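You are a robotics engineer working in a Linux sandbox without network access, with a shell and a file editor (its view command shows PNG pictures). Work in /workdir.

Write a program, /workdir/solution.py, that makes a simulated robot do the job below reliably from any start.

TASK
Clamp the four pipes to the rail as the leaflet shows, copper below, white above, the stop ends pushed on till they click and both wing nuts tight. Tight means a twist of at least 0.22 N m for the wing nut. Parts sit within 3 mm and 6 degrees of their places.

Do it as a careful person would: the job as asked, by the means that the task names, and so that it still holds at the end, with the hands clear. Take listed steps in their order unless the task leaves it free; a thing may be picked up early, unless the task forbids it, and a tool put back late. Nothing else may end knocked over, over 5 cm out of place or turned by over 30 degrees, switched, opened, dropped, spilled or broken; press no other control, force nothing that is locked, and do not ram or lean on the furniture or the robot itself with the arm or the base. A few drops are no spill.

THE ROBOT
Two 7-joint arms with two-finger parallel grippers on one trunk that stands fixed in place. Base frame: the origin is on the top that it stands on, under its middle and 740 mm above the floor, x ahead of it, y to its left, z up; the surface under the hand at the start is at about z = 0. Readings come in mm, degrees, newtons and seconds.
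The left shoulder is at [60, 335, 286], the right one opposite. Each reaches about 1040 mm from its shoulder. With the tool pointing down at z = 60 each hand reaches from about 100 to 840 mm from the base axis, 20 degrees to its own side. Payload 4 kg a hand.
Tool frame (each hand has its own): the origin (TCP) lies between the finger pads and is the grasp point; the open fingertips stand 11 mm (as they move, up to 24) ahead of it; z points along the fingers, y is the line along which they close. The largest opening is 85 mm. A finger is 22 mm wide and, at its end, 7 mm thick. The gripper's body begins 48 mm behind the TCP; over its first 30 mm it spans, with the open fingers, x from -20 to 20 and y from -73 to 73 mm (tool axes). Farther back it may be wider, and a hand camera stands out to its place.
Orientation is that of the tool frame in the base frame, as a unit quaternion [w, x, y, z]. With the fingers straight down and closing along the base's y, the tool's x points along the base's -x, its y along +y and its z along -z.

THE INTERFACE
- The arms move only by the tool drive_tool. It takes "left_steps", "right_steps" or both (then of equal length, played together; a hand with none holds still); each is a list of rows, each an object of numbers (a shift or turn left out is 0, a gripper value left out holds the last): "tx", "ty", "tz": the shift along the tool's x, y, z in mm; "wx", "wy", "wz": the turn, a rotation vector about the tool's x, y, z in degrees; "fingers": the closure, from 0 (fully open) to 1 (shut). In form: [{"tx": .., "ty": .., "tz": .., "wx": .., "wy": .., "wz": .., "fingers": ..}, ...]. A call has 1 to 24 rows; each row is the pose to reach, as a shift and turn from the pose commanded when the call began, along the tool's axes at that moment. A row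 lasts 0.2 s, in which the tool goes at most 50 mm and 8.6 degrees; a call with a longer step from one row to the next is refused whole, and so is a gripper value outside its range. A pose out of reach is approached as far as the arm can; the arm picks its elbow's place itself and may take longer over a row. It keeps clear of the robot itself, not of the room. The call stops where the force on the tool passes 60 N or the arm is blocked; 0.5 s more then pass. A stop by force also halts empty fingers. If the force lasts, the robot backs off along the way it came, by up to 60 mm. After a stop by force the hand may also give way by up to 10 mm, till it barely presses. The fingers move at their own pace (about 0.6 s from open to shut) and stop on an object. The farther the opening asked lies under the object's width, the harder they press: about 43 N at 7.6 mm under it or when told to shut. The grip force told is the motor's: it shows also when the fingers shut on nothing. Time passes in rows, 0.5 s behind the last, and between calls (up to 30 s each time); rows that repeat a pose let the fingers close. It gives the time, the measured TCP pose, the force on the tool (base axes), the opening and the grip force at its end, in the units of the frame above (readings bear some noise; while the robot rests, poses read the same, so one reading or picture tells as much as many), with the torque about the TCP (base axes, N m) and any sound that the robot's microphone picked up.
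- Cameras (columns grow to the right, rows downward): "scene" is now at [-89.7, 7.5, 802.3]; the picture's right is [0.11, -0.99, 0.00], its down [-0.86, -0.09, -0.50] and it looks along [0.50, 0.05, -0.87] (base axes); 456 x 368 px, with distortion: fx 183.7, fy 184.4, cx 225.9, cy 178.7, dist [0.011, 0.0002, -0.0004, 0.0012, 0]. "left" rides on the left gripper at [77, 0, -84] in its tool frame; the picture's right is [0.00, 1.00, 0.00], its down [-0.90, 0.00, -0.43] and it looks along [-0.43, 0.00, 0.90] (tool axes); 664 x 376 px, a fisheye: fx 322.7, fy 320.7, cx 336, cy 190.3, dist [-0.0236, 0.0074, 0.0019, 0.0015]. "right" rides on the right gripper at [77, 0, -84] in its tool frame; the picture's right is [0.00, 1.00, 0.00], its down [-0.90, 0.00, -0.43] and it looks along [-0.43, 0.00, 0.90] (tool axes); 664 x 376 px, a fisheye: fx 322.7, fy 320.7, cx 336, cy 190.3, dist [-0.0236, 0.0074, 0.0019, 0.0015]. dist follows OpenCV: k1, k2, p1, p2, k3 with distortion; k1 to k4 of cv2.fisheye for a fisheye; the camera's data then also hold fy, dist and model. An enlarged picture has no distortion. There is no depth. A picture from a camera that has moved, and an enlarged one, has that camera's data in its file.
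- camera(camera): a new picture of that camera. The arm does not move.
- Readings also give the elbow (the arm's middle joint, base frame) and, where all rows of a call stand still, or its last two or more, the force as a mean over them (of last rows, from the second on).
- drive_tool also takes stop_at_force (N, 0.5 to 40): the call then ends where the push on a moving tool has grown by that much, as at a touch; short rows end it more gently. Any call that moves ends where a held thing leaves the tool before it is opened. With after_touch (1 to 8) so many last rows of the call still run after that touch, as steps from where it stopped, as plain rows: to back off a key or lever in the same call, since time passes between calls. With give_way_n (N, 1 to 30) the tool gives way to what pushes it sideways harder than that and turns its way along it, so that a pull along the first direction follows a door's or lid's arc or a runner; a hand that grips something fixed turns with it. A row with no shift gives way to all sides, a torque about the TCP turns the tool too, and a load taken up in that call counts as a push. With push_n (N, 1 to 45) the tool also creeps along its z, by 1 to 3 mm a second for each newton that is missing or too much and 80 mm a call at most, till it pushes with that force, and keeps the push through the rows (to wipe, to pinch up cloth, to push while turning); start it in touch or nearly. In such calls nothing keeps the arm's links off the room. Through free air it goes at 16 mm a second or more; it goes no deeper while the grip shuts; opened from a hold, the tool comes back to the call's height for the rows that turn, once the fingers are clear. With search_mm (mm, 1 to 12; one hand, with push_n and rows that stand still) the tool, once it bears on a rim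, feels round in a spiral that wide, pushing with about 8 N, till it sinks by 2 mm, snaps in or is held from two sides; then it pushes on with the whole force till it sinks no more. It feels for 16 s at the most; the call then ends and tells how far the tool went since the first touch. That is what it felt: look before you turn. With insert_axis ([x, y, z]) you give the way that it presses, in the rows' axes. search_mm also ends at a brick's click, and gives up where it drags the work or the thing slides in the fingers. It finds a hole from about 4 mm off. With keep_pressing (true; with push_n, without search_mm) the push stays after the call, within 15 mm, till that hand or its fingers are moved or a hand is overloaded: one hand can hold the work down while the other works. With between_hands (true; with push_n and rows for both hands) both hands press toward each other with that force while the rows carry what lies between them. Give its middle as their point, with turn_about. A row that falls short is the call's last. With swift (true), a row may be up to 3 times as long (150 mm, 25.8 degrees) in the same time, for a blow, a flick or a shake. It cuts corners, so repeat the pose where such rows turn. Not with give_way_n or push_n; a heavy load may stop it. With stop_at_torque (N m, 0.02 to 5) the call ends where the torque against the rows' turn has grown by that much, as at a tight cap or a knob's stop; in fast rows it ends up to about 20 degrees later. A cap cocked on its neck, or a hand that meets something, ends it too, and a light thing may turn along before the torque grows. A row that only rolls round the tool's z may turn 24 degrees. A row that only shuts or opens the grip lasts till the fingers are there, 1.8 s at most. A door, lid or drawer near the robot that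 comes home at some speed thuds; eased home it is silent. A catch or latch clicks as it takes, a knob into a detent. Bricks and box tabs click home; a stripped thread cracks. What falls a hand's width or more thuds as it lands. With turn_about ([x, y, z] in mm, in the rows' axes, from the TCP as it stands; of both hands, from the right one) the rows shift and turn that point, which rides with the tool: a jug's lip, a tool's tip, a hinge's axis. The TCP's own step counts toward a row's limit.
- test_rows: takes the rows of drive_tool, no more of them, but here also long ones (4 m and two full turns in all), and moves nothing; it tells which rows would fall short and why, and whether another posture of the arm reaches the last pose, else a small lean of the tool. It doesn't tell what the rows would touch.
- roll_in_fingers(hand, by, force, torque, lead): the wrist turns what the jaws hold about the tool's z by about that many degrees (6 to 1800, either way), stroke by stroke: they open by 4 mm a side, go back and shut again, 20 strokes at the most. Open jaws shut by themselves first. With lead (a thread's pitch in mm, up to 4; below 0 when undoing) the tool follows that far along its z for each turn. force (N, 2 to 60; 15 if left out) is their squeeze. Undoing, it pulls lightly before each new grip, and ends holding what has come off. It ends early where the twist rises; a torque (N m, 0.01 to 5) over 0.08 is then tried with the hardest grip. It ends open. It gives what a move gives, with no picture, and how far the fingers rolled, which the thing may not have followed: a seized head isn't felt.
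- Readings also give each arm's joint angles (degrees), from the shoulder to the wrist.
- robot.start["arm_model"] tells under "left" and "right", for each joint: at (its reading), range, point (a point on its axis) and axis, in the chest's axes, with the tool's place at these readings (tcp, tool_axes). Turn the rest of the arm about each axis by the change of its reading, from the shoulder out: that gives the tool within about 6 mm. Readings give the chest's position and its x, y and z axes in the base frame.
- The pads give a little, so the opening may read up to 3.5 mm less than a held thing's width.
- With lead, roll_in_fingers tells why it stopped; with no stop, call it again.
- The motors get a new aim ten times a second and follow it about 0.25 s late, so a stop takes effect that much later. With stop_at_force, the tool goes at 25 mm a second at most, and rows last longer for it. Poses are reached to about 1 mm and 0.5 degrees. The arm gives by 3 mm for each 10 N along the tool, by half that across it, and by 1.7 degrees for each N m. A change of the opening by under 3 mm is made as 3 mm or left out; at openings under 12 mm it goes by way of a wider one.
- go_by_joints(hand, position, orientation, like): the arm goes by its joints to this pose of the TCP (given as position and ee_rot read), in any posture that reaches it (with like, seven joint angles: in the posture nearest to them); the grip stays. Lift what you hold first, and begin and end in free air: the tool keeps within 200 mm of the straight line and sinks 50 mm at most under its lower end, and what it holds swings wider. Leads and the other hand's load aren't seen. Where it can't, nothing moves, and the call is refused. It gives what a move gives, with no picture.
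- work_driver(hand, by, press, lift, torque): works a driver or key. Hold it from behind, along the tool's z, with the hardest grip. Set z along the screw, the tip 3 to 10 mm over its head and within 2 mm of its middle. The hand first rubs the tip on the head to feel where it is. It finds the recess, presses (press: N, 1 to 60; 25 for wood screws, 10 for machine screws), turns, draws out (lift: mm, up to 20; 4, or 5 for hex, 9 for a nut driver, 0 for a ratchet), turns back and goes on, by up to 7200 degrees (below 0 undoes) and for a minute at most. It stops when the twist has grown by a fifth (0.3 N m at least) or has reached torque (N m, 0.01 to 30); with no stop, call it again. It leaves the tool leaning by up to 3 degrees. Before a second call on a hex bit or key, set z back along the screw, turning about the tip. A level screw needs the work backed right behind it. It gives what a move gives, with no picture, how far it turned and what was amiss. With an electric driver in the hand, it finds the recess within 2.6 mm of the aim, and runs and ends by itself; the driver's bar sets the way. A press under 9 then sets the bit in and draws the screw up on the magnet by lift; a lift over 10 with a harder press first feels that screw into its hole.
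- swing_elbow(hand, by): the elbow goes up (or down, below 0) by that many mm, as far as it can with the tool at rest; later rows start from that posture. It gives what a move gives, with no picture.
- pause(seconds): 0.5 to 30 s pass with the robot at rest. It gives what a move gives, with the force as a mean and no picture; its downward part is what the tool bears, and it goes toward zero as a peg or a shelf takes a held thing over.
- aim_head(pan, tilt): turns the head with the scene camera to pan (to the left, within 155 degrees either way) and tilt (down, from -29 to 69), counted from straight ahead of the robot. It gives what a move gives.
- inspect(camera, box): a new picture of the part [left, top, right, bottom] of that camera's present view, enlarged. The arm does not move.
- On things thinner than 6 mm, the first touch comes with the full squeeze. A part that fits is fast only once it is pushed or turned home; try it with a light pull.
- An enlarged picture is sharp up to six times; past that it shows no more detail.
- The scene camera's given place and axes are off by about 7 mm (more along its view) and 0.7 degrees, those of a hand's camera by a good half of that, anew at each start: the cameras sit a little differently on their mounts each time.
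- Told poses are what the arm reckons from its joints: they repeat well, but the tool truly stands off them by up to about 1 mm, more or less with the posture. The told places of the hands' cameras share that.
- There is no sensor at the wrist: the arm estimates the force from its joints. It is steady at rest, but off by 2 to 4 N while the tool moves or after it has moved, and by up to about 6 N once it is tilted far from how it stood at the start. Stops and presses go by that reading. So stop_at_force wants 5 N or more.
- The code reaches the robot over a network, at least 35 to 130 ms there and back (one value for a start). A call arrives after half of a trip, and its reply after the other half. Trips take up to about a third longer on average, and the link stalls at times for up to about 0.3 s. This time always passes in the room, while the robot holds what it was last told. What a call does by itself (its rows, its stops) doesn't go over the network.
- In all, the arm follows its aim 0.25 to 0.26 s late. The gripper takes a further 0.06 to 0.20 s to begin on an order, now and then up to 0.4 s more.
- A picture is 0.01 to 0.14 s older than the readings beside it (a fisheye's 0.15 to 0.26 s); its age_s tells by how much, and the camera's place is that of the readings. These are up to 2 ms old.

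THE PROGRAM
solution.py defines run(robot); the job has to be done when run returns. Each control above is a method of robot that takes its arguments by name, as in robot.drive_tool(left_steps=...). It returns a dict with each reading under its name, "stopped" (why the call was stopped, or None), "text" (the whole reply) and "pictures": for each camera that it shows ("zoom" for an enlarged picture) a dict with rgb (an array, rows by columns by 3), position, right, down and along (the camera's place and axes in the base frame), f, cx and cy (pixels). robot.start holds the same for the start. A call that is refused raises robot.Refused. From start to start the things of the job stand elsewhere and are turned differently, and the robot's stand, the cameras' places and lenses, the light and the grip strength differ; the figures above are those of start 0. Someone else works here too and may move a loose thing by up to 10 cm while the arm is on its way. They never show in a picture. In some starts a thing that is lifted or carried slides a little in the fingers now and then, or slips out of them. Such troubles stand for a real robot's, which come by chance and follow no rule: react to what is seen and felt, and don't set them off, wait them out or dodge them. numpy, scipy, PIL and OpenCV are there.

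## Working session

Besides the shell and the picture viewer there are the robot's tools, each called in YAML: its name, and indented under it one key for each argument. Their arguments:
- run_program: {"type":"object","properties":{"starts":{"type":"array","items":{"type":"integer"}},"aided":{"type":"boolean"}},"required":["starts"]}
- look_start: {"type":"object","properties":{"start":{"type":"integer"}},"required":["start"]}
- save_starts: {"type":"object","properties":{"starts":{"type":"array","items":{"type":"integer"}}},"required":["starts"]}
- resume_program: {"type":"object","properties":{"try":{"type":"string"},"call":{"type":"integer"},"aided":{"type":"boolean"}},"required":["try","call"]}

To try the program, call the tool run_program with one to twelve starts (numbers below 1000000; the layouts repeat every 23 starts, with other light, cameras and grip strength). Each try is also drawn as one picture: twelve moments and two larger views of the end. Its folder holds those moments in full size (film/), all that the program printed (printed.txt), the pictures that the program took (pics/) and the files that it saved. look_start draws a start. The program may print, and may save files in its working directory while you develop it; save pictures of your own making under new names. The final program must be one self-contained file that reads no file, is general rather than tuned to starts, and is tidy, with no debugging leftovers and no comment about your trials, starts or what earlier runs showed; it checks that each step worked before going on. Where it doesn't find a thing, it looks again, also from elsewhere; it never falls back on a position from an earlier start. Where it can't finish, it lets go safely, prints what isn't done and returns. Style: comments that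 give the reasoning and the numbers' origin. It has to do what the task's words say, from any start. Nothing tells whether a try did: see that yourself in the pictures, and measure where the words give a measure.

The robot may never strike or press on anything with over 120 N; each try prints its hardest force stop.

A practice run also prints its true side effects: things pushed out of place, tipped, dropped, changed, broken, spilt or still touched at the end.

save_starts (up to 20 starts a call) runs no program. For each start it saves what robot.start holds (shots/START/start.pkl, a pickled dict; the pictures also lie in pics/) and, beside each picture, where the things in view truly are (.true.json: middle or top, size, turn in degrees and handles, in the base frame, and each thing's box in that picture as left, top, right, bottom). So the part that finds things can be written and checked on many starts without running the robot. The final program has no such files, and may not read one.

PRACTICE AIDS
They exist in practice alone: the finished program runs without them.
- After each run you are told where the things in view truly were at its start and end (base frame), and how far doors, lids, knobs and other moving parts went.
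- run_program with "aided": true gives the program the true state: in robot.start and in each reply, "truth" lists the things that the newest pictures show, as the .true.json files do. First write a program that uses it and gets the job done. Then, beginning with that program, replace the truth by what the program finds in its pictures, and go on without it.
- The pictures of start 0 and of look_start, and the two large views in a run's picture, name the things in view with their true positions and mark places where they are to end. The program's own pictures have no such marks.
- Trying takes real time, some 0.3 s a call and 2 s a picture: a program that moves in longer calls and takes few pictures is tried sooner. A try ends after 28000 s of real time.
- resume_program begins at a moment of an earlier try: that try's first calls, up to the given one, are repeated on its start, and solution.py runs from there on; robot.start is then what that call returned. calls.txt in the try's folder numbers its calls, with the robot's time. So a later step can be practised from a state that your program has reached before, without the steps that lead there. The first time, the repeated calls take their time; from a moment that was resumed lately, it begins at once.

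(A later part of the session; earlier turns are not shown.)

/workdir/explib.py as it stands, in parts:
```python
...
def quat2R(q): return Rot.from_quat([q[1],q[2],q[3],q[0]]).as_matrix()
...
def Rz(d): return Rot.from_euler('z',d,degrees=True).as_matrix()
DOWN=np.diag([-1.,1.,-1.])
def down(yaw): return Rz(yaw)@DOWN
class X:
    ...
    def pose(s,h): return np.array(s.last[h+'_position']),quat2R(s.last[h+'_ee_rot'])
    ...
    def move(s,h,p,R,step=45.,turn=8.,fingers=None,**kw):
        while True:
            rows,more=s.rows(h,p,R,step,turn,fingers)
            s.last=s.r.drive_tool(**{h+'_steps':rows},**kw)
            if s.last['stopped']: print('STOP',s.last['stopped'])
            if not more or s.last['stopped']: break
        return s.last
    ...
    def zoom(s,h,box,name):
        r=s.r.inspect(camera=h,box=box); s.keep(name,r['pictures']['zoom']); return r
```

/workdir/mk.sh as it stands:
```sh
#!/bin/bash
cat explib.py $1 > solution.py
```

run_program:
  starts: [0]
  aided: true

```text
start 0: the program ran to its end; ended at 4 s after 6 calls; force stops 0; side effects: none; picture: runs/003_start0/film.png
truly, at the start (base frame, mm): green clamp half middle [205.0, 333.0, 10.0], turned 32.0 degrees; black middle clamp middle [217.0, -49.0, 22.0], turned 135.0 degrees; green clamp half middle [130.0, 1.0, 10.0], turned 160.0 degrees; clamp cover plate middle [318.0, 222.0, 16.0], turned 112.0 degrees; green clamp half middle [233.0, 76.0, 10.0], turned 139.0 degrees; black middle clamp middle [279.0, -191.0, 22.0], turned 153.0 degrees; green clamp half middle [107.0, 99.0, 10.0], turned 121.0 degrees; clamp cover plate middle [293.0, 285.0, 16.0], turned 112.0 degrees; copper pipe length middle [592.0, -220.0, 25.0], turned 161.0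 degrees; copper pipe length middle [649.0, -239.0, 25.0], turned 161.0 degrees; white pipe length middle [706.0, -259.0, 25.0], turned 161.0 degrees; white pipe length middle [762.0, -278.0, 25.0], turned 161.0 degrees; wing nut middle [456.0, 177.0, 9.0], turned 128.0 degrees; wing nut middle [532.0, -48.0, 9.0], turned 58.0 degrees; pipe stop end middle [437.0, 79.0, 14.0], turned -179.0 degrees; pipe stop end middle [542.0, 88.0, 14.0], turned 120.0 degrees
truly, at the end (base frame, mm): green clamp half middle [205.0, 333.0, 10.0], turned 32.0 degrees; black middle clamp middle [217.0, -49.0, 22.0], turned 135.0 degrees; green clamp half middle [130.0, 1.0, 10.0], turned 160.0 degrees; clamp cover plate middle [318.0, 222.0, 16.0], turned 112.0 degrees; green clamp half middle [233.0, 76.0, 10.0], turned 139.0 degrees; black middle clamp middle [279.0, -191.0, 22.0], turned 153.0 degrees; green clamp half middle [107.0, 99.0, 10.0], turned 121.0 degrees; clamp cover plate middle [293.0, 285.0, 16.0], turned 112.0 degrees; copper pipe length middle [592.0, -220.0, 25.0], turned 161.0 degrees; copper pipe length middle [649.0, -239.0, 25.0], turned 161.0 degrees; white pipe length middle [706.0, -259.0, 25.0], turned 161.0 degrees; white pipe length middle [762.0, -278.0, 25.0], turned 161.0 degrees; wing nut middle [456.0, 177.0, 9.0], turned 128.0 degrees; wing nut middle [532.0, -48.0, 9.0], turned 58.0 degrees; pipe stop end middle [437.0, 79.0, 14.0], turned -179.0 degrees; pipe stop end middle [542.0, 88.0, 14.0], turned 120.0 degrees
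rce', 'right_joint angles', 'right_elbow', "right joints allow a turn about the tool's z of", 'chest position', 'chest axes', 'head pan, tilt', 'truth', 'pictures']) dict_keys([]) 2.038620710372925
taken 0.8820428848266602
[{'name': 'green clamp half', 'centre': [205.0, 333.0, 10.0], 'size': [30.0, 94.0, 20.0], 'yaw': 32.0, 'tilt': 0, 'foot_top_z': [0.0, 20.0]}, {'name': 'black middle clamp', 'centre': [217.0, -49.0, 22.0], 'size': [30.0, 94.0, 44.0], 'yaw': 135.0, 'tilt': 0, 'foot_top_z': [0.0, 44.0]}, {'name': 'green clamp half', 'centre': [130.0, 1.0, 10.0], 'size': [30.0, 94.0, 20.0], 'yaw': 160.0, 'tilt': 180, 'foot_top_z': [0.0, 20.0]}, {'name': 'clamp cover plate', 'centre': [318.0, 222.0, 16.0], 'size': [30.0, 90.0, 4.0], 'yaw': 112.0, 'tilt': 0, 'foot_top_z': [14.0, 18.0]}, {'name': 'green clamp half', 'centre': [233.0, 76.0, 10.0], 'size': [30.0, 94.0, 20.0], 'yaw': 139.0, 'tilt': 0, 'foot_top_z': [0.0, 20.0]}, {'name': 'black middle clamp', 'centre': [279.0, -191.0, 22.0], 'size': [30.0, 94.0, 44.0], 'yaw': 153.0, 'tilt': 0, 'foot_top_z': [0.0, 44.0]}, {'name': 'green clamp half', 'centre': [107.0, 99.0, 10.0], 'size': [30.0, 94.0, 20.0], 'yaw': 121.0, 'tilt': 180, 'foot_top_z': [0.0, 20.0]}, {'name': 'clamp cover plate', 'centre': [293.0, 285.0, 16.0], 'size': [30.0, 90.0, 4.0], 'yaw': 112.0, 'tilt': 0, 'foot_top_z': [14.0, 18.0]}, {'name': 'copper pipe length', 'centre': [592.0, -220.0, 25.0], 'size': [27.0, 27.0, 280.0], 'yaw': 161.0, 'tilt': 90, 'foot_top_z': [10.0, 40.0]}, {'name': 'copper pipe length', 'centre': [649.0, -239.0, 25.0], 'size': [27.0, 27.0, 280.0], 'yaw': 161.0, 'tilt': 90, 'foot_top_z': [10.0, 40.0]}, {'name': 'white pipe length', 'centre': [706.0, -259.0, 25.0], 'size': [27.0, 27.0, 280.0], 'yaw': 161.0, 'tilt': 90, 'foot_top_z': [10.0,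 40.0]}, {'name': 'white pipe length', 'centre': [762.0, -278.0, 25.0], 'size': [27.0, 27.0, 280.0], 'yaw': 161.0, 'tilt': 90, 'foot_top_z': [10.0, 40.0]}, {'name': 'wing nut', 'centre': [456.0, 177.0, 9.0], 'size': [42.0, 18.0, 22.0], 'yaw': 128.0, 'tilt': 90, 'foot_top_z': [0.0, 18.0]}, {'name': 'wing nut', 'centre': [532.0, -48.0, 9.0], 'size': [42.0, 18.0, 22.0], 'yaw': 58.0, 'tilt': 90, 'foot_top_z': [0.0, 18.0]}, {'name': 'pipe stop end', 'centre': [437.0, 79.0, 14.0], 'size': [30.0, 30.0, 28.0], 'yaw': -179.0, 'tilt': 0, 'foot_top_z': [0.0, 28.0]}, {'name': 'pipe stop end', 'centre': [542.0, 88.0, 14.0], 'size': [30.0, 30.0, 28.0], 'yaw': 120.0, 'tilt': 0, 'foot_top_z': [0.0, 28.0]}]
```

```bash
cd /workdir; ls -R runs/003_start0; cut -c1-1500 runs/003_start0/printed.txt; cat runs/003_start0/calls.txt
```

```text
runs/003_start0:
calls.txt
film
film.png
leaf0.pkl
leaf0.png
leaf1.pkl
leaf1.png
leaf2.pkl
leaf2.png
pics
printed.txt
r1.pkl
r1.png
rail0.pkl
rail0.png
solution.py

runs/003_start0/film:
00_0s.png
01_0s.png
02_0s.png
03_0s.png
04_0s.png
05_0s.png
06_4s.png
07_4s.png
08_4s.png
09_4s.png
10_4s.png
11_4s.png

runs/003_start0/pics:
000_left.json
000_left.png
000_right.json
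000_right.png
000_scene.json
000_scene.png
001_zoom.json
001_zoom.png
002_zoom.json
002_zoom.png
003_zoom.json
003_zoom.png
005_right.json
005_right.png
006_zoom.json
006_zoom.png
dict_keys(['stopped', 'text', 'time_s', 'left_position', 'left_ee_rot', 'left_wrist_force', 'left_moment', 'left_width', 'left_grip_force', 'left_joint angles', 'left_elbow', 'right_position', 'right_ee_rot', 'right_wrist_force', 'right_moment', 'right_width', 'right_grip_force', 'right_joint angles', 'right_elbow', 'chest position', 'chest axes', 'head pan, tilt', 'truth', 'pictures', 'arm_model'])
['Refused', '_answer', '_n', 'start']
0.73 times; it has an f, cx and cy of its own 0.9011321067810059
{'position': array([ 272.1, -137.6,  461.2]), 'right': array([-0.0013,  1.    , -0.0015]), 'down': array([0.9024, 0.0019, 0.4308]), 'along': array([ 4.308e-01, -7.000e-04, -9.024e-01]), 'f': 234.0, 'cx': 501.6, 'cy': 501.6, 'age_s': 0.226, 'rgb': (664, 664, 3)}
time_s: 3.8
left_position: [422.1, 182.5, 325.5]
left_ee_rot: [0.0, 0.0, 1.0, 0.0]
left_wrist_force: [0.0, 0.0, -0.1]
left_moment: [-0.01, 0.0, 0.04]
left_width: 85.2
left_grip_force: 0.0
left_joint angles: [-3.3, 14.0, -32.5, 89.4, 7.6, 78.9, 150.1]
left_elbow: [158.0, 341.8, 695.0]
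right_position: [420.0, -250.5, 329.9]
right_ee_rot: [0.003, 0.867, 0.499, 0.0]
right_wrist_force: [-0.1, -1.4, -0.5]
right_moment: [0.24, 0.04, -0.01]
right_width: 85.2
right_grip_force: 0.1
right_joint angles: [7.2, 8.4, -6.1, 93.2, 1.1, 78.3, 46.3]
right_elbow: [121.1, -328.1, 701.9]
right joints allow a turn about the tool's z of: [220.0, -130.0]
chest position: [0.1, -0.2, 285.8]
chest axes: [[1.0, 0.0, 0.0], [0.0, 1.0, 0.0], [0.0, 0.0, 1.0]]
head pan, tilt: [6.1, 60.0] dict_keys(['stopped', 'text', 'time_s', 'left_position', 'left_ee_rot', 'left_wrist_force', 'left_moment', 'left_width', 'left_grip_force', 'left_joint angles', 'left_elbow', 'right_position', 'right_ee_rot', 'right_wrist_force', 'right_moment', 'right_width', 'right_grip_force', 'right_joint angles', 'right_elbow', "right joints allow a turn about the tool's z of", 'chest position', 'chest axes', 'head pan, tilt', 'truth', 'pictures']) dict_keys([]) 2.038620710372925
taken 0.8820428848266602
[{'name': 'green clamp half', 'centre': [205.0, 333.0, 10.0], 'size': [30.0, 94.0, 20.0], 'yaw': 32.0, 'tilt': 0, 'foot_top_z': [0.0, 20.0]}, {'name': 'black middle clamp', 'centre': [217.0, -49.0, 22.0], 'size': [30.0, 94.0, 44.0], 'yaw': 135.0, 'tilt': 0, 'foot_top_z': [0.0, 44.0]}, {'name': 'green clamp half', 'centre': [130.0, 1.0, 10.0], 'size': [30.0, 94.0, 20.0], 'yaw': 160.0, 'tilt': 180, 'foot_top_z': [0.0, 20.0]}, {'name': 'clamp cover plate', 'centre': [318.0, 222.0, 16.0], 'size': [30.0, 90.0, 4.0], 'yaw': 112.0, 'tilt': 0, 'foot_top_z': [14.0, 18.0]}, {'name': 'green clamp half', 'centre': [233.0, 76.0, 10.0], 'size': [30.0, 94.0, 20.0], 'yaw': 139.0, 'tilt': 0, 'foot_top_z': [0.0, 20.0]}, {'name': 'black middle clamp', 'centre': [279.0, -191.0, 22.0], 'size': [30.0, 94.0, 44.0], 'yaw': 153.0, 'tilt':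 0, 'foot_top_z': [0.0, 44.0]}, {'name': 'green clamp half', 'centre': [107.0, 99.0, 10.0], 'size': [30.0, 94.0, 20.0], 'yaw': 121.0, 'tilt': 180, 'foot_top_z': [0.0, 20.0]}, {'name': 'clamp cover plate', 'centre': [293.0, 285.0, 16.0], 'size': [30.0, 90.0, 4.0], 'yaw': 112.0, 'tilt': 0, 'foot_top_z': [14.0, 18.0]}, {'name': 'copper pipe length', 'centre': [592.0, -220.0, 25.0], 'size': [27.0, 27.0, 280.0], 'yaw': 161.0, 'tilt': 90, 'foot_top_z': [10.0, 40.0]}, {'name': 'copper pipe length', 'centre': [649.0, -239.0, 25.0], 'size': [27.0, 27.0, 280.0], 'yaw': 161.0, 'tilt': 90, 'foot_top_z': [10.0, 40.0]}, {'name': 'white pipe length', 'centre': [706.0, -259.0, 25.0]
1 0.1 s inspect
2 0.2 s inspect
3 0.2 s inspect
4 3.8 s drive_tool
5 3.9 s camera
6 4.0 s inspect
```

View /workdir/runs/003_start0/r1.png

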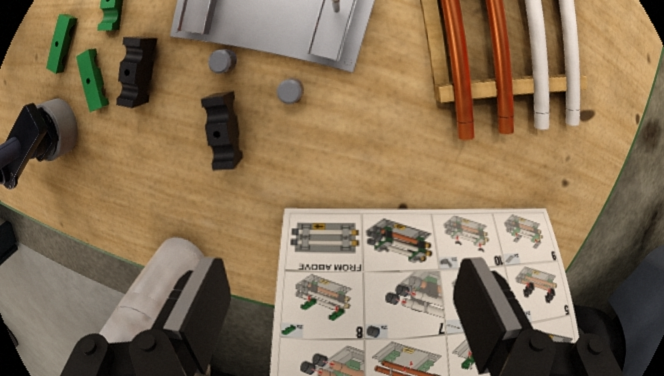

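View /workdir/runs/003_start0/leaf2.png

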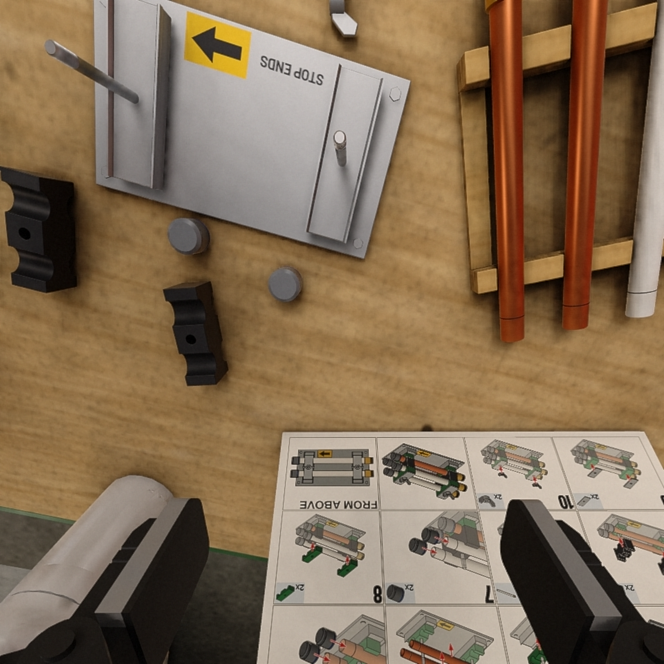

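View /workdir/runs/003_start0/rail0.png

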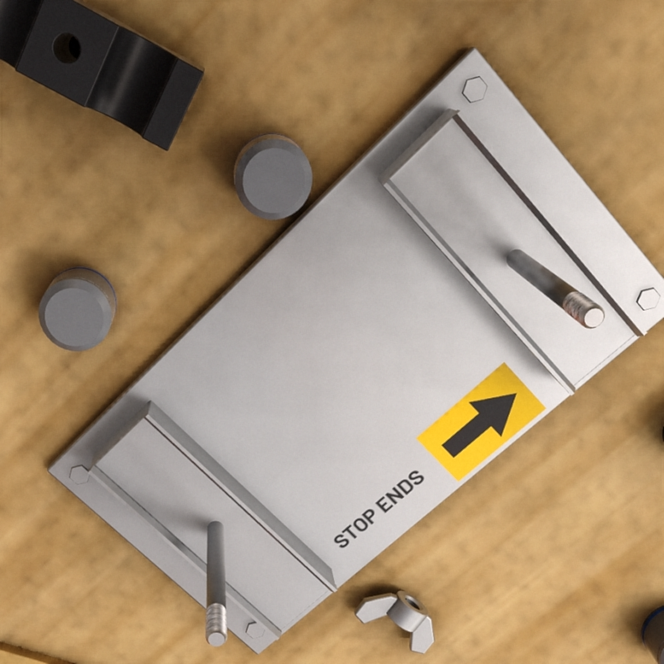

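View /workdir/runs/003_start0/film.png

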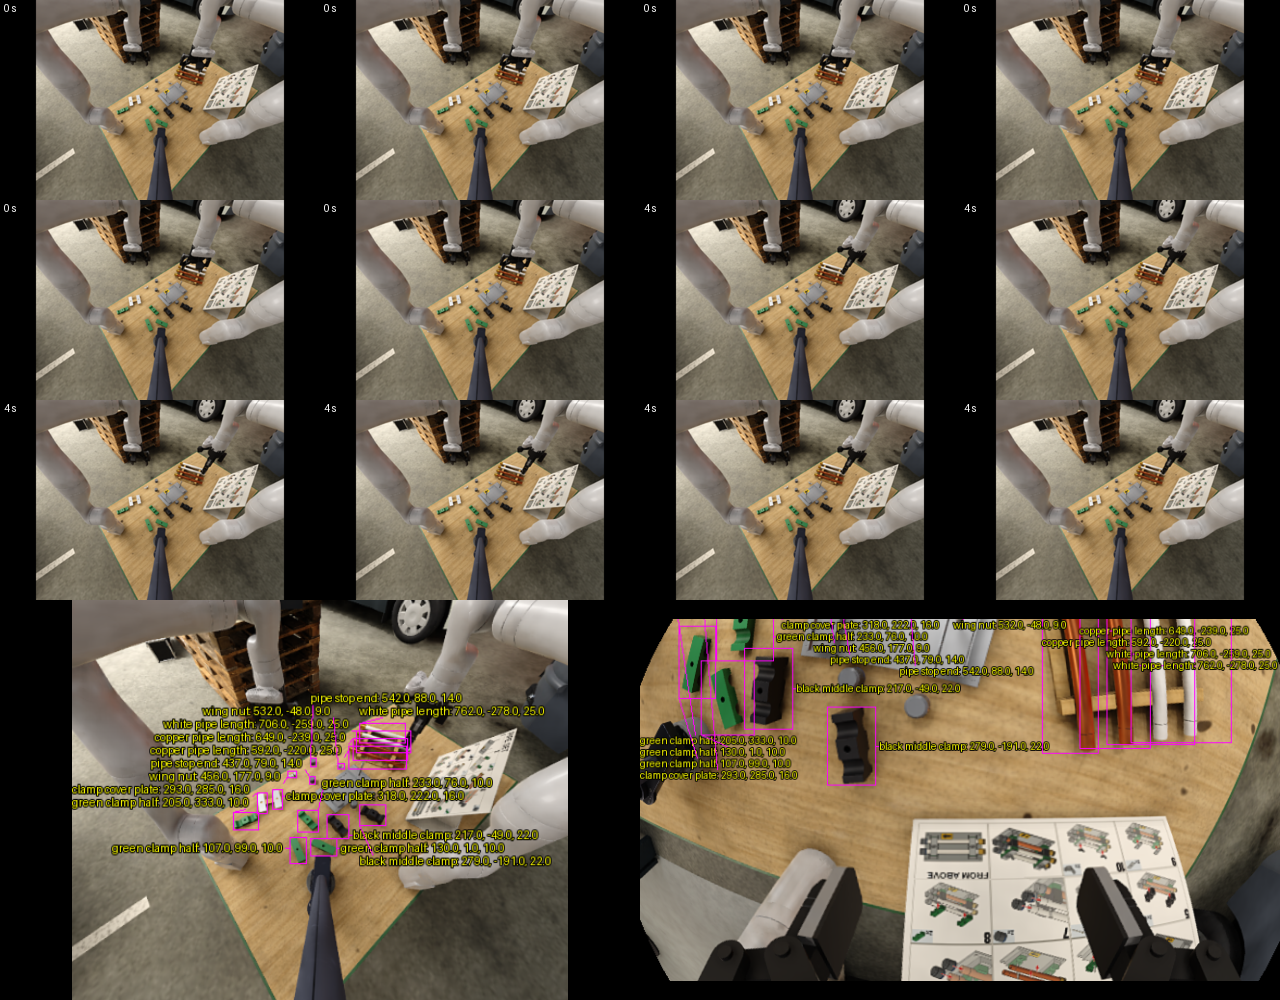

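```bash
cd /workdir; cat >> explib.py <<'E'
def rays(pic,uv):
    uv=np.asarray(uv,float).reshape(-1,2)
    K=np.array([[pic['f'],0,pic['cx']],[0,pic.get('fy',pic['f']),pic['cy']],[0,0,1]])
    m=pic.get('model')
    if m=='fisheye': n=cv2.fisheye.undistortPoints(uv[:,None],K,np.array(pic['dist'],float))[:,0]
    elif m=='radial': n=cv2.undistortPoints(uv[:,None],K,np.array(pic['dist'],float))[:,0]
    else: n=(uv-[pic['cx'],pic['cy']])/pic['f']
    A=np.array([pic['right'],pic['down'],pic['along']])
    return np.c_[n,np.ones(len(n))]@A
def onplane(pic,uv,z=0):
    d=rays(pic,uv); p=np.array(pic['position'])
    return p+d*((z-p[2])/d[:,2])[:,None]
def project(pic,P):
    P=np.asarray(P,float).reshape(-1,3)
    A=np.array([pic['right'],pic['down'],pic['along']])
    c=(P-pic['position'])@A.T
    K=np.array([[pic['f'],0,pic['cx']],[0,pic.get('fy',pic['f']),pic['cy']],[0,0,1]])
    m=pic.get('model')
    if m=='fisheye':
        r=np.hypot(c[:,0],c[:,1]); th=np.arctan2(r,c[:,2]); k=pic['dist']
        td=th*(1+k[0]*th**2+k[1]*th**4+k[2]*th**6+k[3]*th**8)
        n=c[:,:2]*(td/np.maximum(r,1e-9))[:,None]
        return n*[K[0,0],K[1,1]]+K[:2,2]
    if m=='radial': return cv2.projectPoints(c,np.zeros(3),np.zeros(3),K,np.array(pic['dist'],float))[0][:,0]
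    return c[:,:2]/c[:,2:]*pic['f']+K[:2,2]
def tri(pics,uvs):
    A=np.zeros((3,3)); b=np.zeros(3)
    for p,uv in zip(pics,uvs):
        d=rays(p,uv)[0]; d/=np.linalg.norm(d); M=np.eye(3)-np.outer(d,d); A+=M; b+=M@p['position']
    return np.linalg.solve(A,b)
E
python3 -c "
from explib import *
s=pickle.load(open('shots/0/start.pkl','rb'))
sc=s['pictures']['scene']; r=s['pictures']['right']
r1=pickle.load(open('runs/003_start0/r1.pkl','rb'))
print(onplane(r1,[[286,210],[548,210]],0))
print(onplane(sc,[[307,200],[345,133],[408,120],[386,196]],0))
print(tri([sc,r1],[[307,200],[286,210]]),tri([sc,r1],[[345,133],[548,210]]))
print(tri([sc,r],[[408,120],[10,303]]))
"
```

```text
[[ 278.58706535 -345.60575236    0.        ]
 [ 662.54367487 -576.57897875    0.        ]]
[[ 2.96235837e+02 -3.35383125e+02  0.00000000e+00]
 [ 7.48985795e+02 -6.01121251e+02 -1.13686838e-13]
 [ 8.94516459e+02 -9.97088401e+02  0.00000000e+00]
 [ 3.56986787e+02 -7.06463809e+02  0.00000000e+00]]
[ 287.79595167 -332.70287616   19.0829274 ] [ 620.10455162 -499.00807627  106.6519634 ]
[ 557.42478353 -651.55915414  276.87368383]
```

```bash
cd /workdir; cat >> explib.py <<'E'
CAMP=np.array([77.,0,-84])
def tilt(yaw,pitch):
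    # pitch>0: fingers lean forward (toward yaw)
    return Rz(yaw)@Rot.from_euler('y',-pitch,degrees=True).as_matrix()@DOWN
def lookpose(target,yaw,pitch,dist,off=0):
    R=tilt(yaw,pitch)
    a=np.radians(25.5-off)
    al=R@np.array([-np.sin(a),0,np.cos(a)])
    cam=np.array(target,float)-al*dist
    return cam-R@CAMP,R
E
cat > e1.py <<'E'
def run(robot):
    x=X(robot)
    p,R=lookpose([410,-520,130],-121,30,380,off=12)
    print(p)
    x.move('right',[420,-250,380],down(-120))
    x.move('right',p,R)
    r=x.cam('right','r1')
    k=0
    for v in (0,60,120,180,240):
        for u in (150,240,330,420):
            x.zoom('right',[u,v,u+110,v+110],f'leaf{k}'); k+=1
E
./mk.sh e1.py
```

```text
(no output)
```

run_program:
  starts: [0]

```text
start 0: the program ran to its end; ended at 7 s after 23 calls; force stops 0; side effects: none; picture: runs/004_start0/film.png
truly, at the start (base frame, mm): green clamp half middle [205.0, 333.0, 10.0], turned 32.0 degrees; black middle clamp middle [217.0, -49.0, 22.0], turned 135.0 degrees; green clamp half middle [130.0, 1.0, 10.0], turned 160.0 degrees; clamp cover plate middle [318.0, 222.0, 16.0], turned 112.0 degrees; green clamp half middle [233.0, 76.0, 10.0], turned 139.0 degrees; black middle clamp middle [279.0, -191.0, 22.0], turned 153.0 degrees; green clamp half middle [107.0, 99.0, 10.0], turned 121.0 degrees; clamp cover plate middle [293.0, 285.0, 16.0], turned 112.0 degrees; copper pipe length middle [592.0, -220.0, 25.0], turned 161.0 degrees; copper pipe length middle [649.0, -239.0, 25.0], turned 161.0 degrees; white pipe length middle [706.0, -259.0, 25.0], turned 161.0 degrees; white pipe length middle [762.0, -278.0, 25.0], turned 161.0 degrees; wing nut middle [456.0, 177.0, 9.0], turned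 128.0 degrees; wing nut middle [532.0, -48.0, 9.0], turned 58.0 degrees; pipe stop end middle [437.0, 79.0, 14.0], turned -179.0 degrees; pipe stop end middle [542.0, 88.0, 14.0], turned 120.0 degrees
truly, at the end (base frame, mm): green clamp half middle [205.0, 333.0, 10.0], turned 32.0 degrees; black middle clamp middle [217.0, -49.0, 22.0], turned 135.0 degrees; green clamp half middle [130.0, 1.0, 10.0], turned 160.0 degrees; clamp cover plate middle [318.0, 222.0, 16.0], turned 112.0 degrees; green clamp half middle [233.0, 76.0, 10.0], turned 139.0 degrees; black middle clamp middle [279.0, -191.0, 22.0], turned 153.0 degrees; green clamp half middle [107.0, 99.0, 10.0], turned 121.0 degrees; clamp cover plate middle [293.0, 285.0, 16.0], turned 112.0 degrees; copper pipe length middle [592.0, -220.0, 25.0], turned 161.0 degrees; copper pipe length middle [649.0, -239.0, 25.0], turned 161.0 degrees; white pipe length middle [706.0, -259.0, 25.0], turned 161.0 degrees; white pipe length middle [762.0, -278.0, 25.0], turned 161.0 degrees; wing nut middle [456.0, 177.0, 9.0], turned 128.0 degrees; wing nut middle [532.0, -48.0, 9.0], turned 58.0 degrees; pipe stop end middle [437.0, 79.0, 14.0], turned -179.0 degrees; pipe stop end middle [542.0, 88.0, 14.0], turned 120.0 degrees
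[ 488.74457438 -388.94702051  371.39612707]
```

View /workdir/runs/004_start0/r1.png

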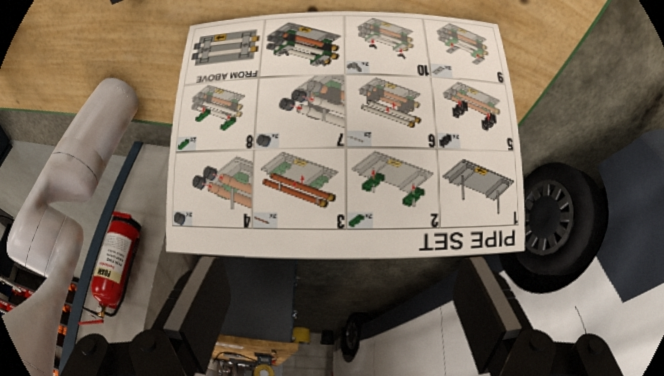

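```bash
cd /workdir; cat > t.py <<'E'
from explib import *
d='runs/004_start0/'
r1=pickle.load(open(d+'r1.pkl','rb'))
c=rays(r1,[[524,250],[166,252],[190,25],[498,24]])
A=np.array([r1['right'],r1['down'],r1['along']])
n=c@A.T; n=n[:,:2]/n[:,2:]
W,H=2800,2100
Hm=cv2.getPerspectiveTransform(np.float32([[0,0],[W,0],[W,H],[0,H]]),np.float32(n))
g=np.stack(np.meshgrid(np.arange(W),np.arange(H)),-1).reshape(-1,1,2).astype(np.float32)
nn=cv2.perspectiveTransform(g,Hm)[:,0]
P=np.c_[nn,np.ones(len(nn))]@A*100+r1['position']
out=np.zeros((H,W,3)); best=np.full((H,W),1e9)
for k in range(20):
    p=pickle.load(open(d+f'leaf{k}.pkl','rb'))
    uv=project(p,P).reshape(H,W,2).astype(np.float32)
    im=cv2.remap(p['rgb'],uv[...,0],uv[...,1],cv2.INTER_CUBIC)
    dd=np.abs(uv-332).max(-1)
    m=dd<np.minimum(best,331); out[m]=im[m]; best[m]=dd[m]
out=out.astype(np.uint8)[:,:,::-1]
cv2.imwrite('pics/leaflet.png',cv2.resize(out,(1600,1200),interpolation=cv2.INTER_AREA))
cv2.imwrite('pics/leafA.png',out[1450:,1400:])
cv2.imwrite('pics/leafB.png',out[200:1500,1400:])
E
python3 t.py
```

```text
(no output)
```

View /workdir/pics/leaflet.png

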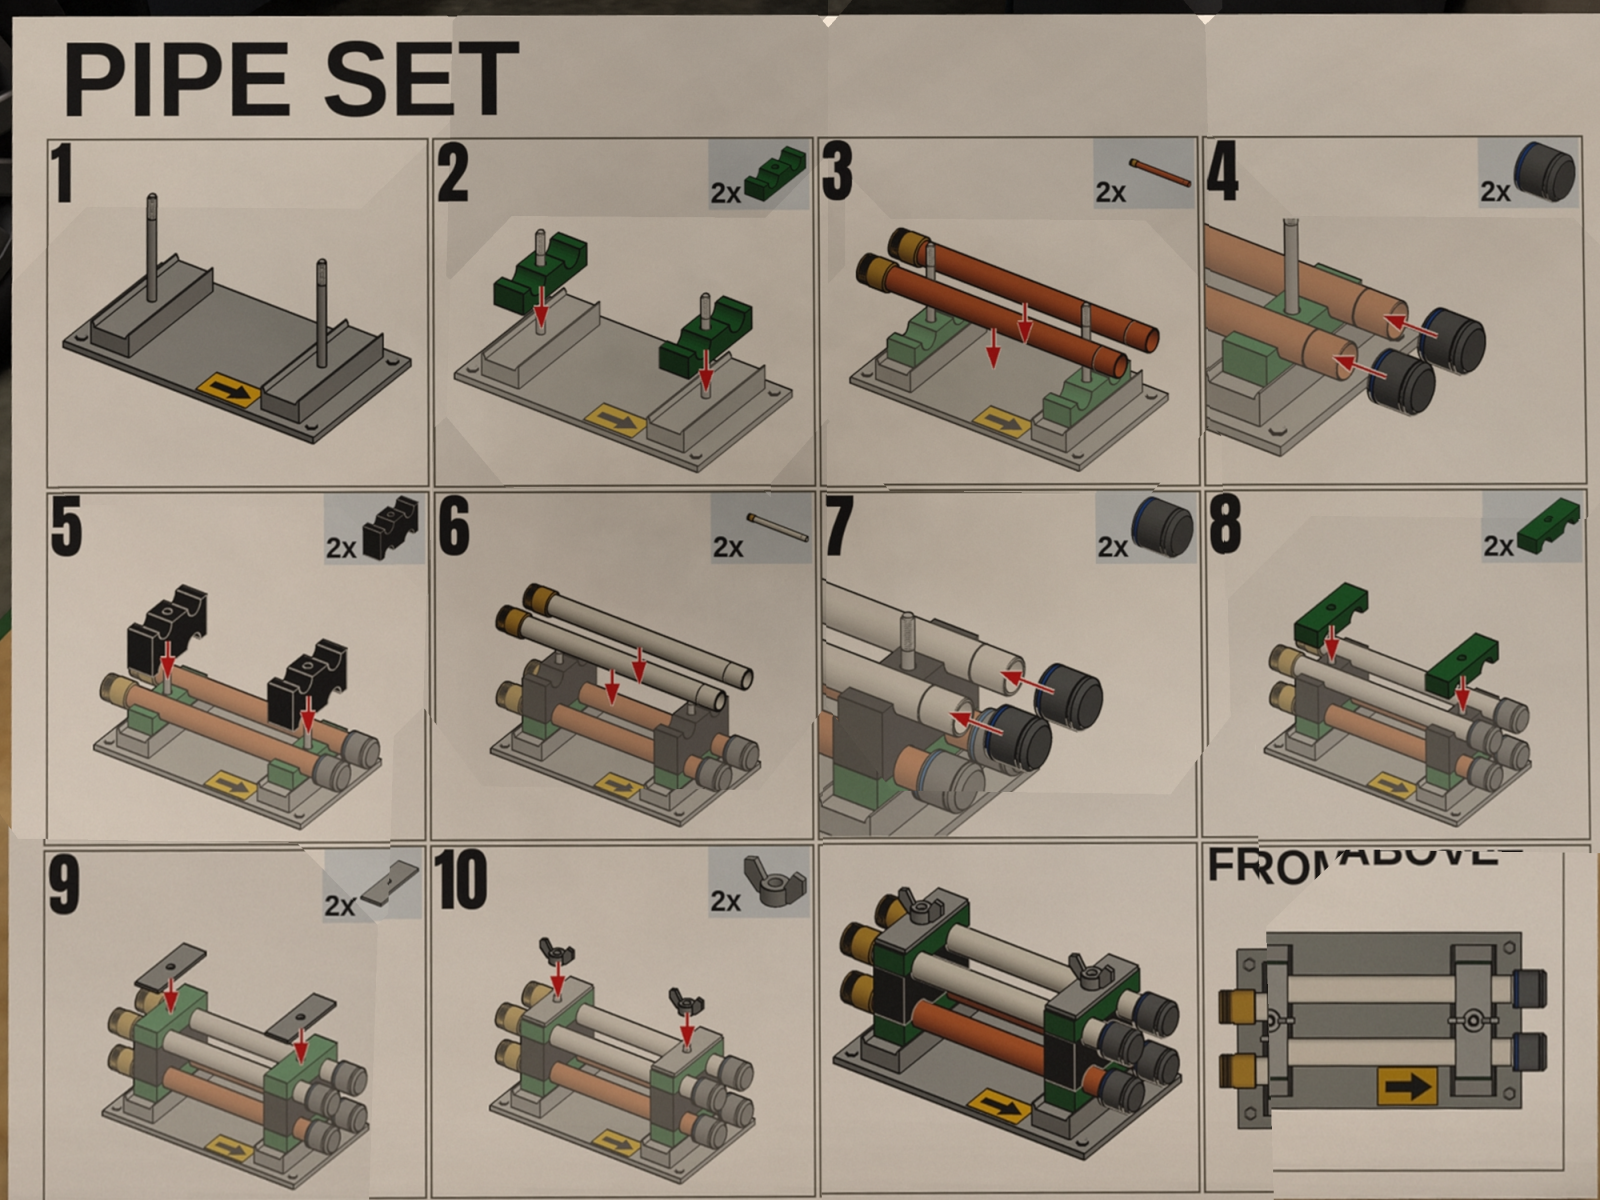

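View /workdir/pics/leafA.png

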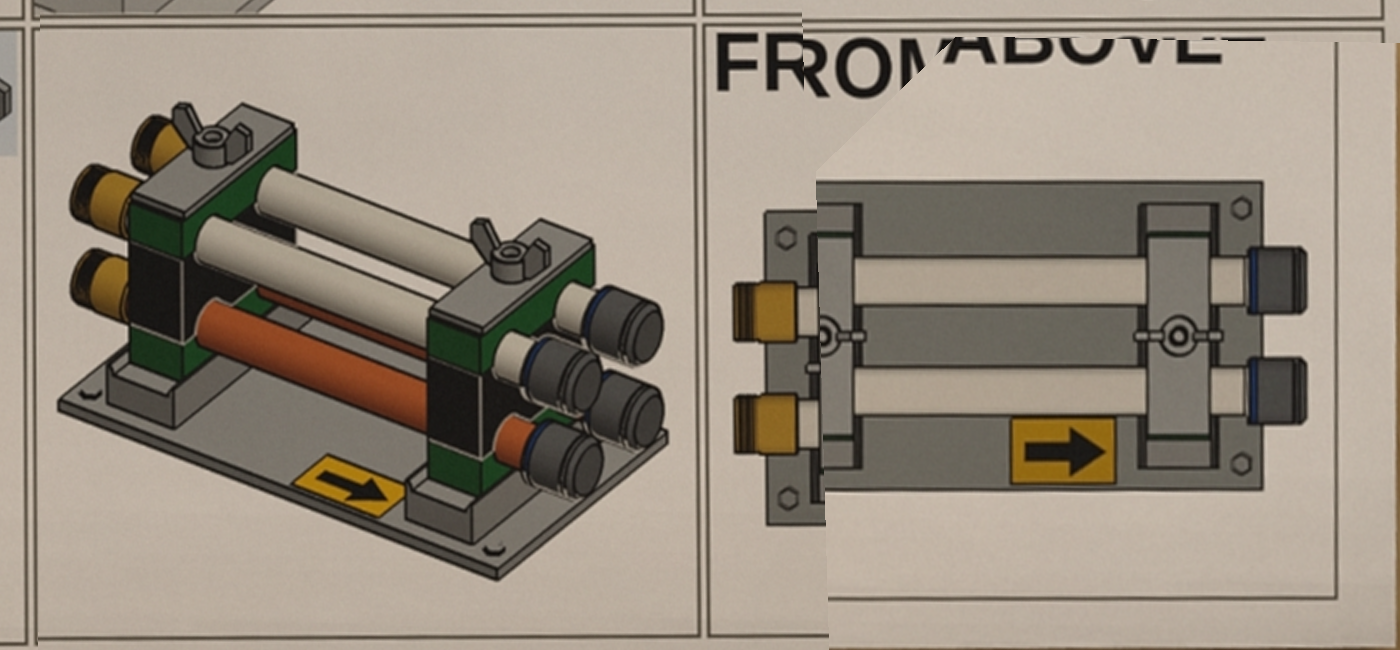

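View /workdir/pics/leafB.png

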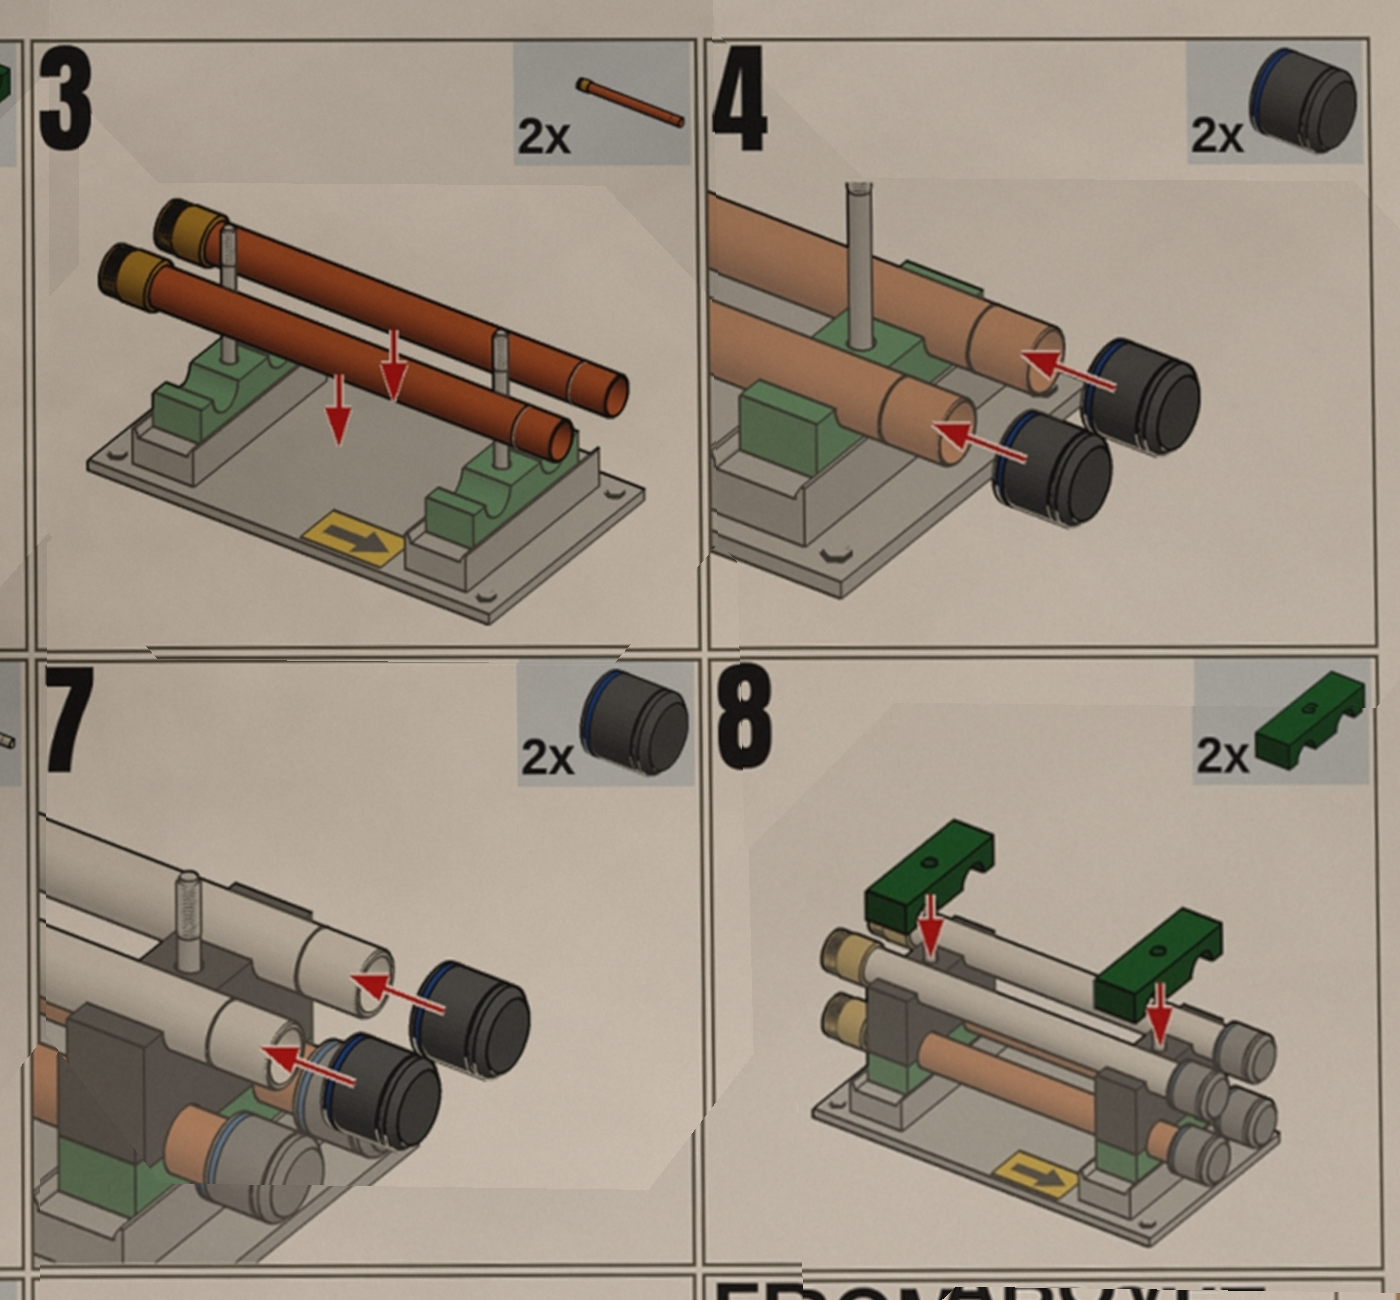

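```bash
cd /workdir; cat >> explib.py <<'E'
def zoomat(x,h,P,half,name):
    # enlarged picture round base point P, half-size in px
    p,R=x.pose(h)
    pic=dict(x.r.start['pictures'][h])
    s=x.r.start; p0=np.array(s[h+'_position']); R0=quat2R(s[h+'_ee_rot'])
    pic['position']=p+R@CAMP
    a=np.radians(25.5)
    pic['right']=R@[0,1,0]; pic['down']=R@[-np.cos(a),0,-np.sin(a)]; pic['along']=R@[-np.sin(a),0,np.cos(a)]
    u,v=project(pic,P)[0]
    u=np.clip(u,half,664-half); v=np.clip(v,half,376-half)
    return x.zoom(h,[int(u-half),int(v-half),int(u+half),int(v+half)],name)
E
cat > e1.py <<'E'
def run(robot):
    x=X(robot)
    x.move('left',[350,350,330],down(0))
    p,R=lookpose([350,-400,50],-121,20,260,off=10)
    x.move('right',[420,-250,380],down(-120))
    x.move('right',p,R); robot.pause(seconds=0.5)
    r=x.cam('right','r1')
    zoomat(x,'right',[325,-395,45],80,'above')
    p,R=lookpose([560,-540,50],-121,20,280,off=10)
    x.move('right',p,R); robot.pause(seconds=0.5)
    r=x.cam('right','r2')
    zoomat(x,'right',[570,-545,60],80,'p9')
    x.move('right',[420,-200,300],down(-90))
    C=np.array([405,-55,40.])
    for k,(yaw,pitch) in enumerate([(-130,-15),(-40,-15),(50,-15),(50,25),(140,20)]):
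        p,R=lookpose(C,yaw,pitch,380,off=8)
        x.move('right',p,R); robot.pause(seconds=0.5)
        zoomat(x,'right',C,125,f'rail{k}')
        x.cam('right',f'full{k}')
    x.move('right',[420,-300,350],down(0))
    for n,P in dict(nut=[456,177,9],cap=[437,79,14],cover=[305,253,16],green=[233,76,10],gtop=[107,99,10]).items():
        for k,(yaw,pitch) in enumerate([(-90,-10),(-140,20)]):
            p,R=lookpose(P,yaw,pitch,220,off=8)
            x.move('left',p,R); robot.pause(seconds=0.5)
            zoomat(x,'left',P,55 if n in('nut','cap') else 100,f'{n}{k}')
E
./mk.sh e1.py
```

```text
(no output)
```

run_program:
  starts: [0]

```text
start 0: the program ran to its end; ended at 68 s after 62 calls; force stops 0; side effects: none; picture: runs/005_start0/film.png
truly, at the start (base frame, mm): green clamp half middle [205.0, 333.0, 10.0], turned 32.0 degrees; black middle clamp middle [217.0, -49.0, 22.0], turned 135.0 degrees; green clamp half middle [130.0, 1.0, 10.0], turned 160.0 degrees; clamp cover plate middle [318.0, 222.0, 16.0], turned 112.0 degrees; green clamp half middle [233.0, 76.0, 10.0], turned 139.0 degrees; black middle clamp middle [279.0, -191.0, 22.0], turned 153.0 degrees; green clamp half middle [107.0, 99.0, 10.0], turned 121.0 degrees; clamp cover plate middle [293.0, 285.0, 16.0], turned 112.0 degrees; copper pipe length middle [592.0, -220.0, 25.0], turned 161.0 degrees; copper pipe length middle [649.0, -239.0, 25.0], turned 161.0 degrees; white pipe length middle [706.0, -259.0, 25.0], turned 161.0 degrees; white pipe length middle [762.0, -278.0, 25.0], turned 161.0 degrees; wing nut middle [456.0, 177.0, 9.0], turned 128.0 degrees; wing nut middle [532.0, -48.0, 9.0], turned 58.0 degrees; pipe stop end middle [437.0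, 79.0, 14.0], turned -179.0 degrees; pipe stop end middle [542.0, 88.0, 14.0], turned 120.0 degrees
truly, at the end (base frame, mm): green clamp half middle [205.0, 333.0, 10.0], turned 32.0 degrees; black middle clamp middle [217.0, -49.0, 22.0], turned 135.0 degrees; green clamp half middle [130.0, 1.0, 10.0], turned 160.0 degrees; clamp cover plate middle [318.0, 222.0, 16.0], turned 112.0 degrees; green clamp half middle [233.0, 76.0, 10.0], turned 139.0 degrees; black middle clamp middle [279.0, -191.0, 22.0], turned 153.0 degrees; green clamp half middle [107.0, 99.0, 10.0], turned 121.0 degrees; clamp cover plate middle [293.0, 285.0, 16.0], turned 112.0 degrees; copper pipe length middle [592.0, -220.0, 25.0], turned 161.0 degrees; copper pipe length middle [649.0, -239.0, 25.0], turned 161.0 degrees; white pipe length middle [706.0, -259.0, 25.0], turned 161.0 degrees; white pipe length middle [762.0, -278.0, 25.0], turned 161.0 degrees; wing nut middle [456.0, 177.0, 9.0], turned 128.0 degrees; wing nut middle [532.0, -48.0, 9.0], turned 58.0 degrees; pipe stop end middle [437.0, 79.0, 14.0], turned -179.0 degrees; pipe stop end middle [542.0, 88.0, 14.0], turned 120.0 degrees
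```

```bash
cd /workdir; cat > mont.py <<'E'
import sys,cv2,numpy as np
out=sys.argv[1]; cols=int(sys.argv[2]); size=int(sys.argv[3]); fs=sys.argv[4:]
ims=[]
for f in fs:
    im=cv2.imread(f); s=size/im.shape[1]; im=cv2.resize(im,None,fx=s,fy=s,interpolation=cv2.INTER_AREA if s<1 else cv2.INTER_CUBIC)
    cv2.putText(im,f.split('/')[-1][:-4],(4,16),0,0.55,(0,255,255),1); ims.append(im)
h=max(i.shape[0] for i in ims)
ims=[cv2.copyMakeBorder(i,0,h-i.shape[0],0,0,0) for i in ims]
while len(ims)%cols: ims.append(np.zeros_like(ims[0]))
cv2.imwrite(out,np.vstack([np.hstack(ims[r:r+cols]) for r in range(0,len(ims),cols)]))
E
cd runs/005_start0; python3 ../../mont.py ../../pics/m1.png 2 664 above.png p9.png; python3 ../../mont.py ../../pics/m2.png 3 600 rail?.png;  python3 ../../mont.py ../../pics/m3.png 4 450 nut?.png cap?.png cover?.png green?.png gtop?.png
```

```text
(no output)
```

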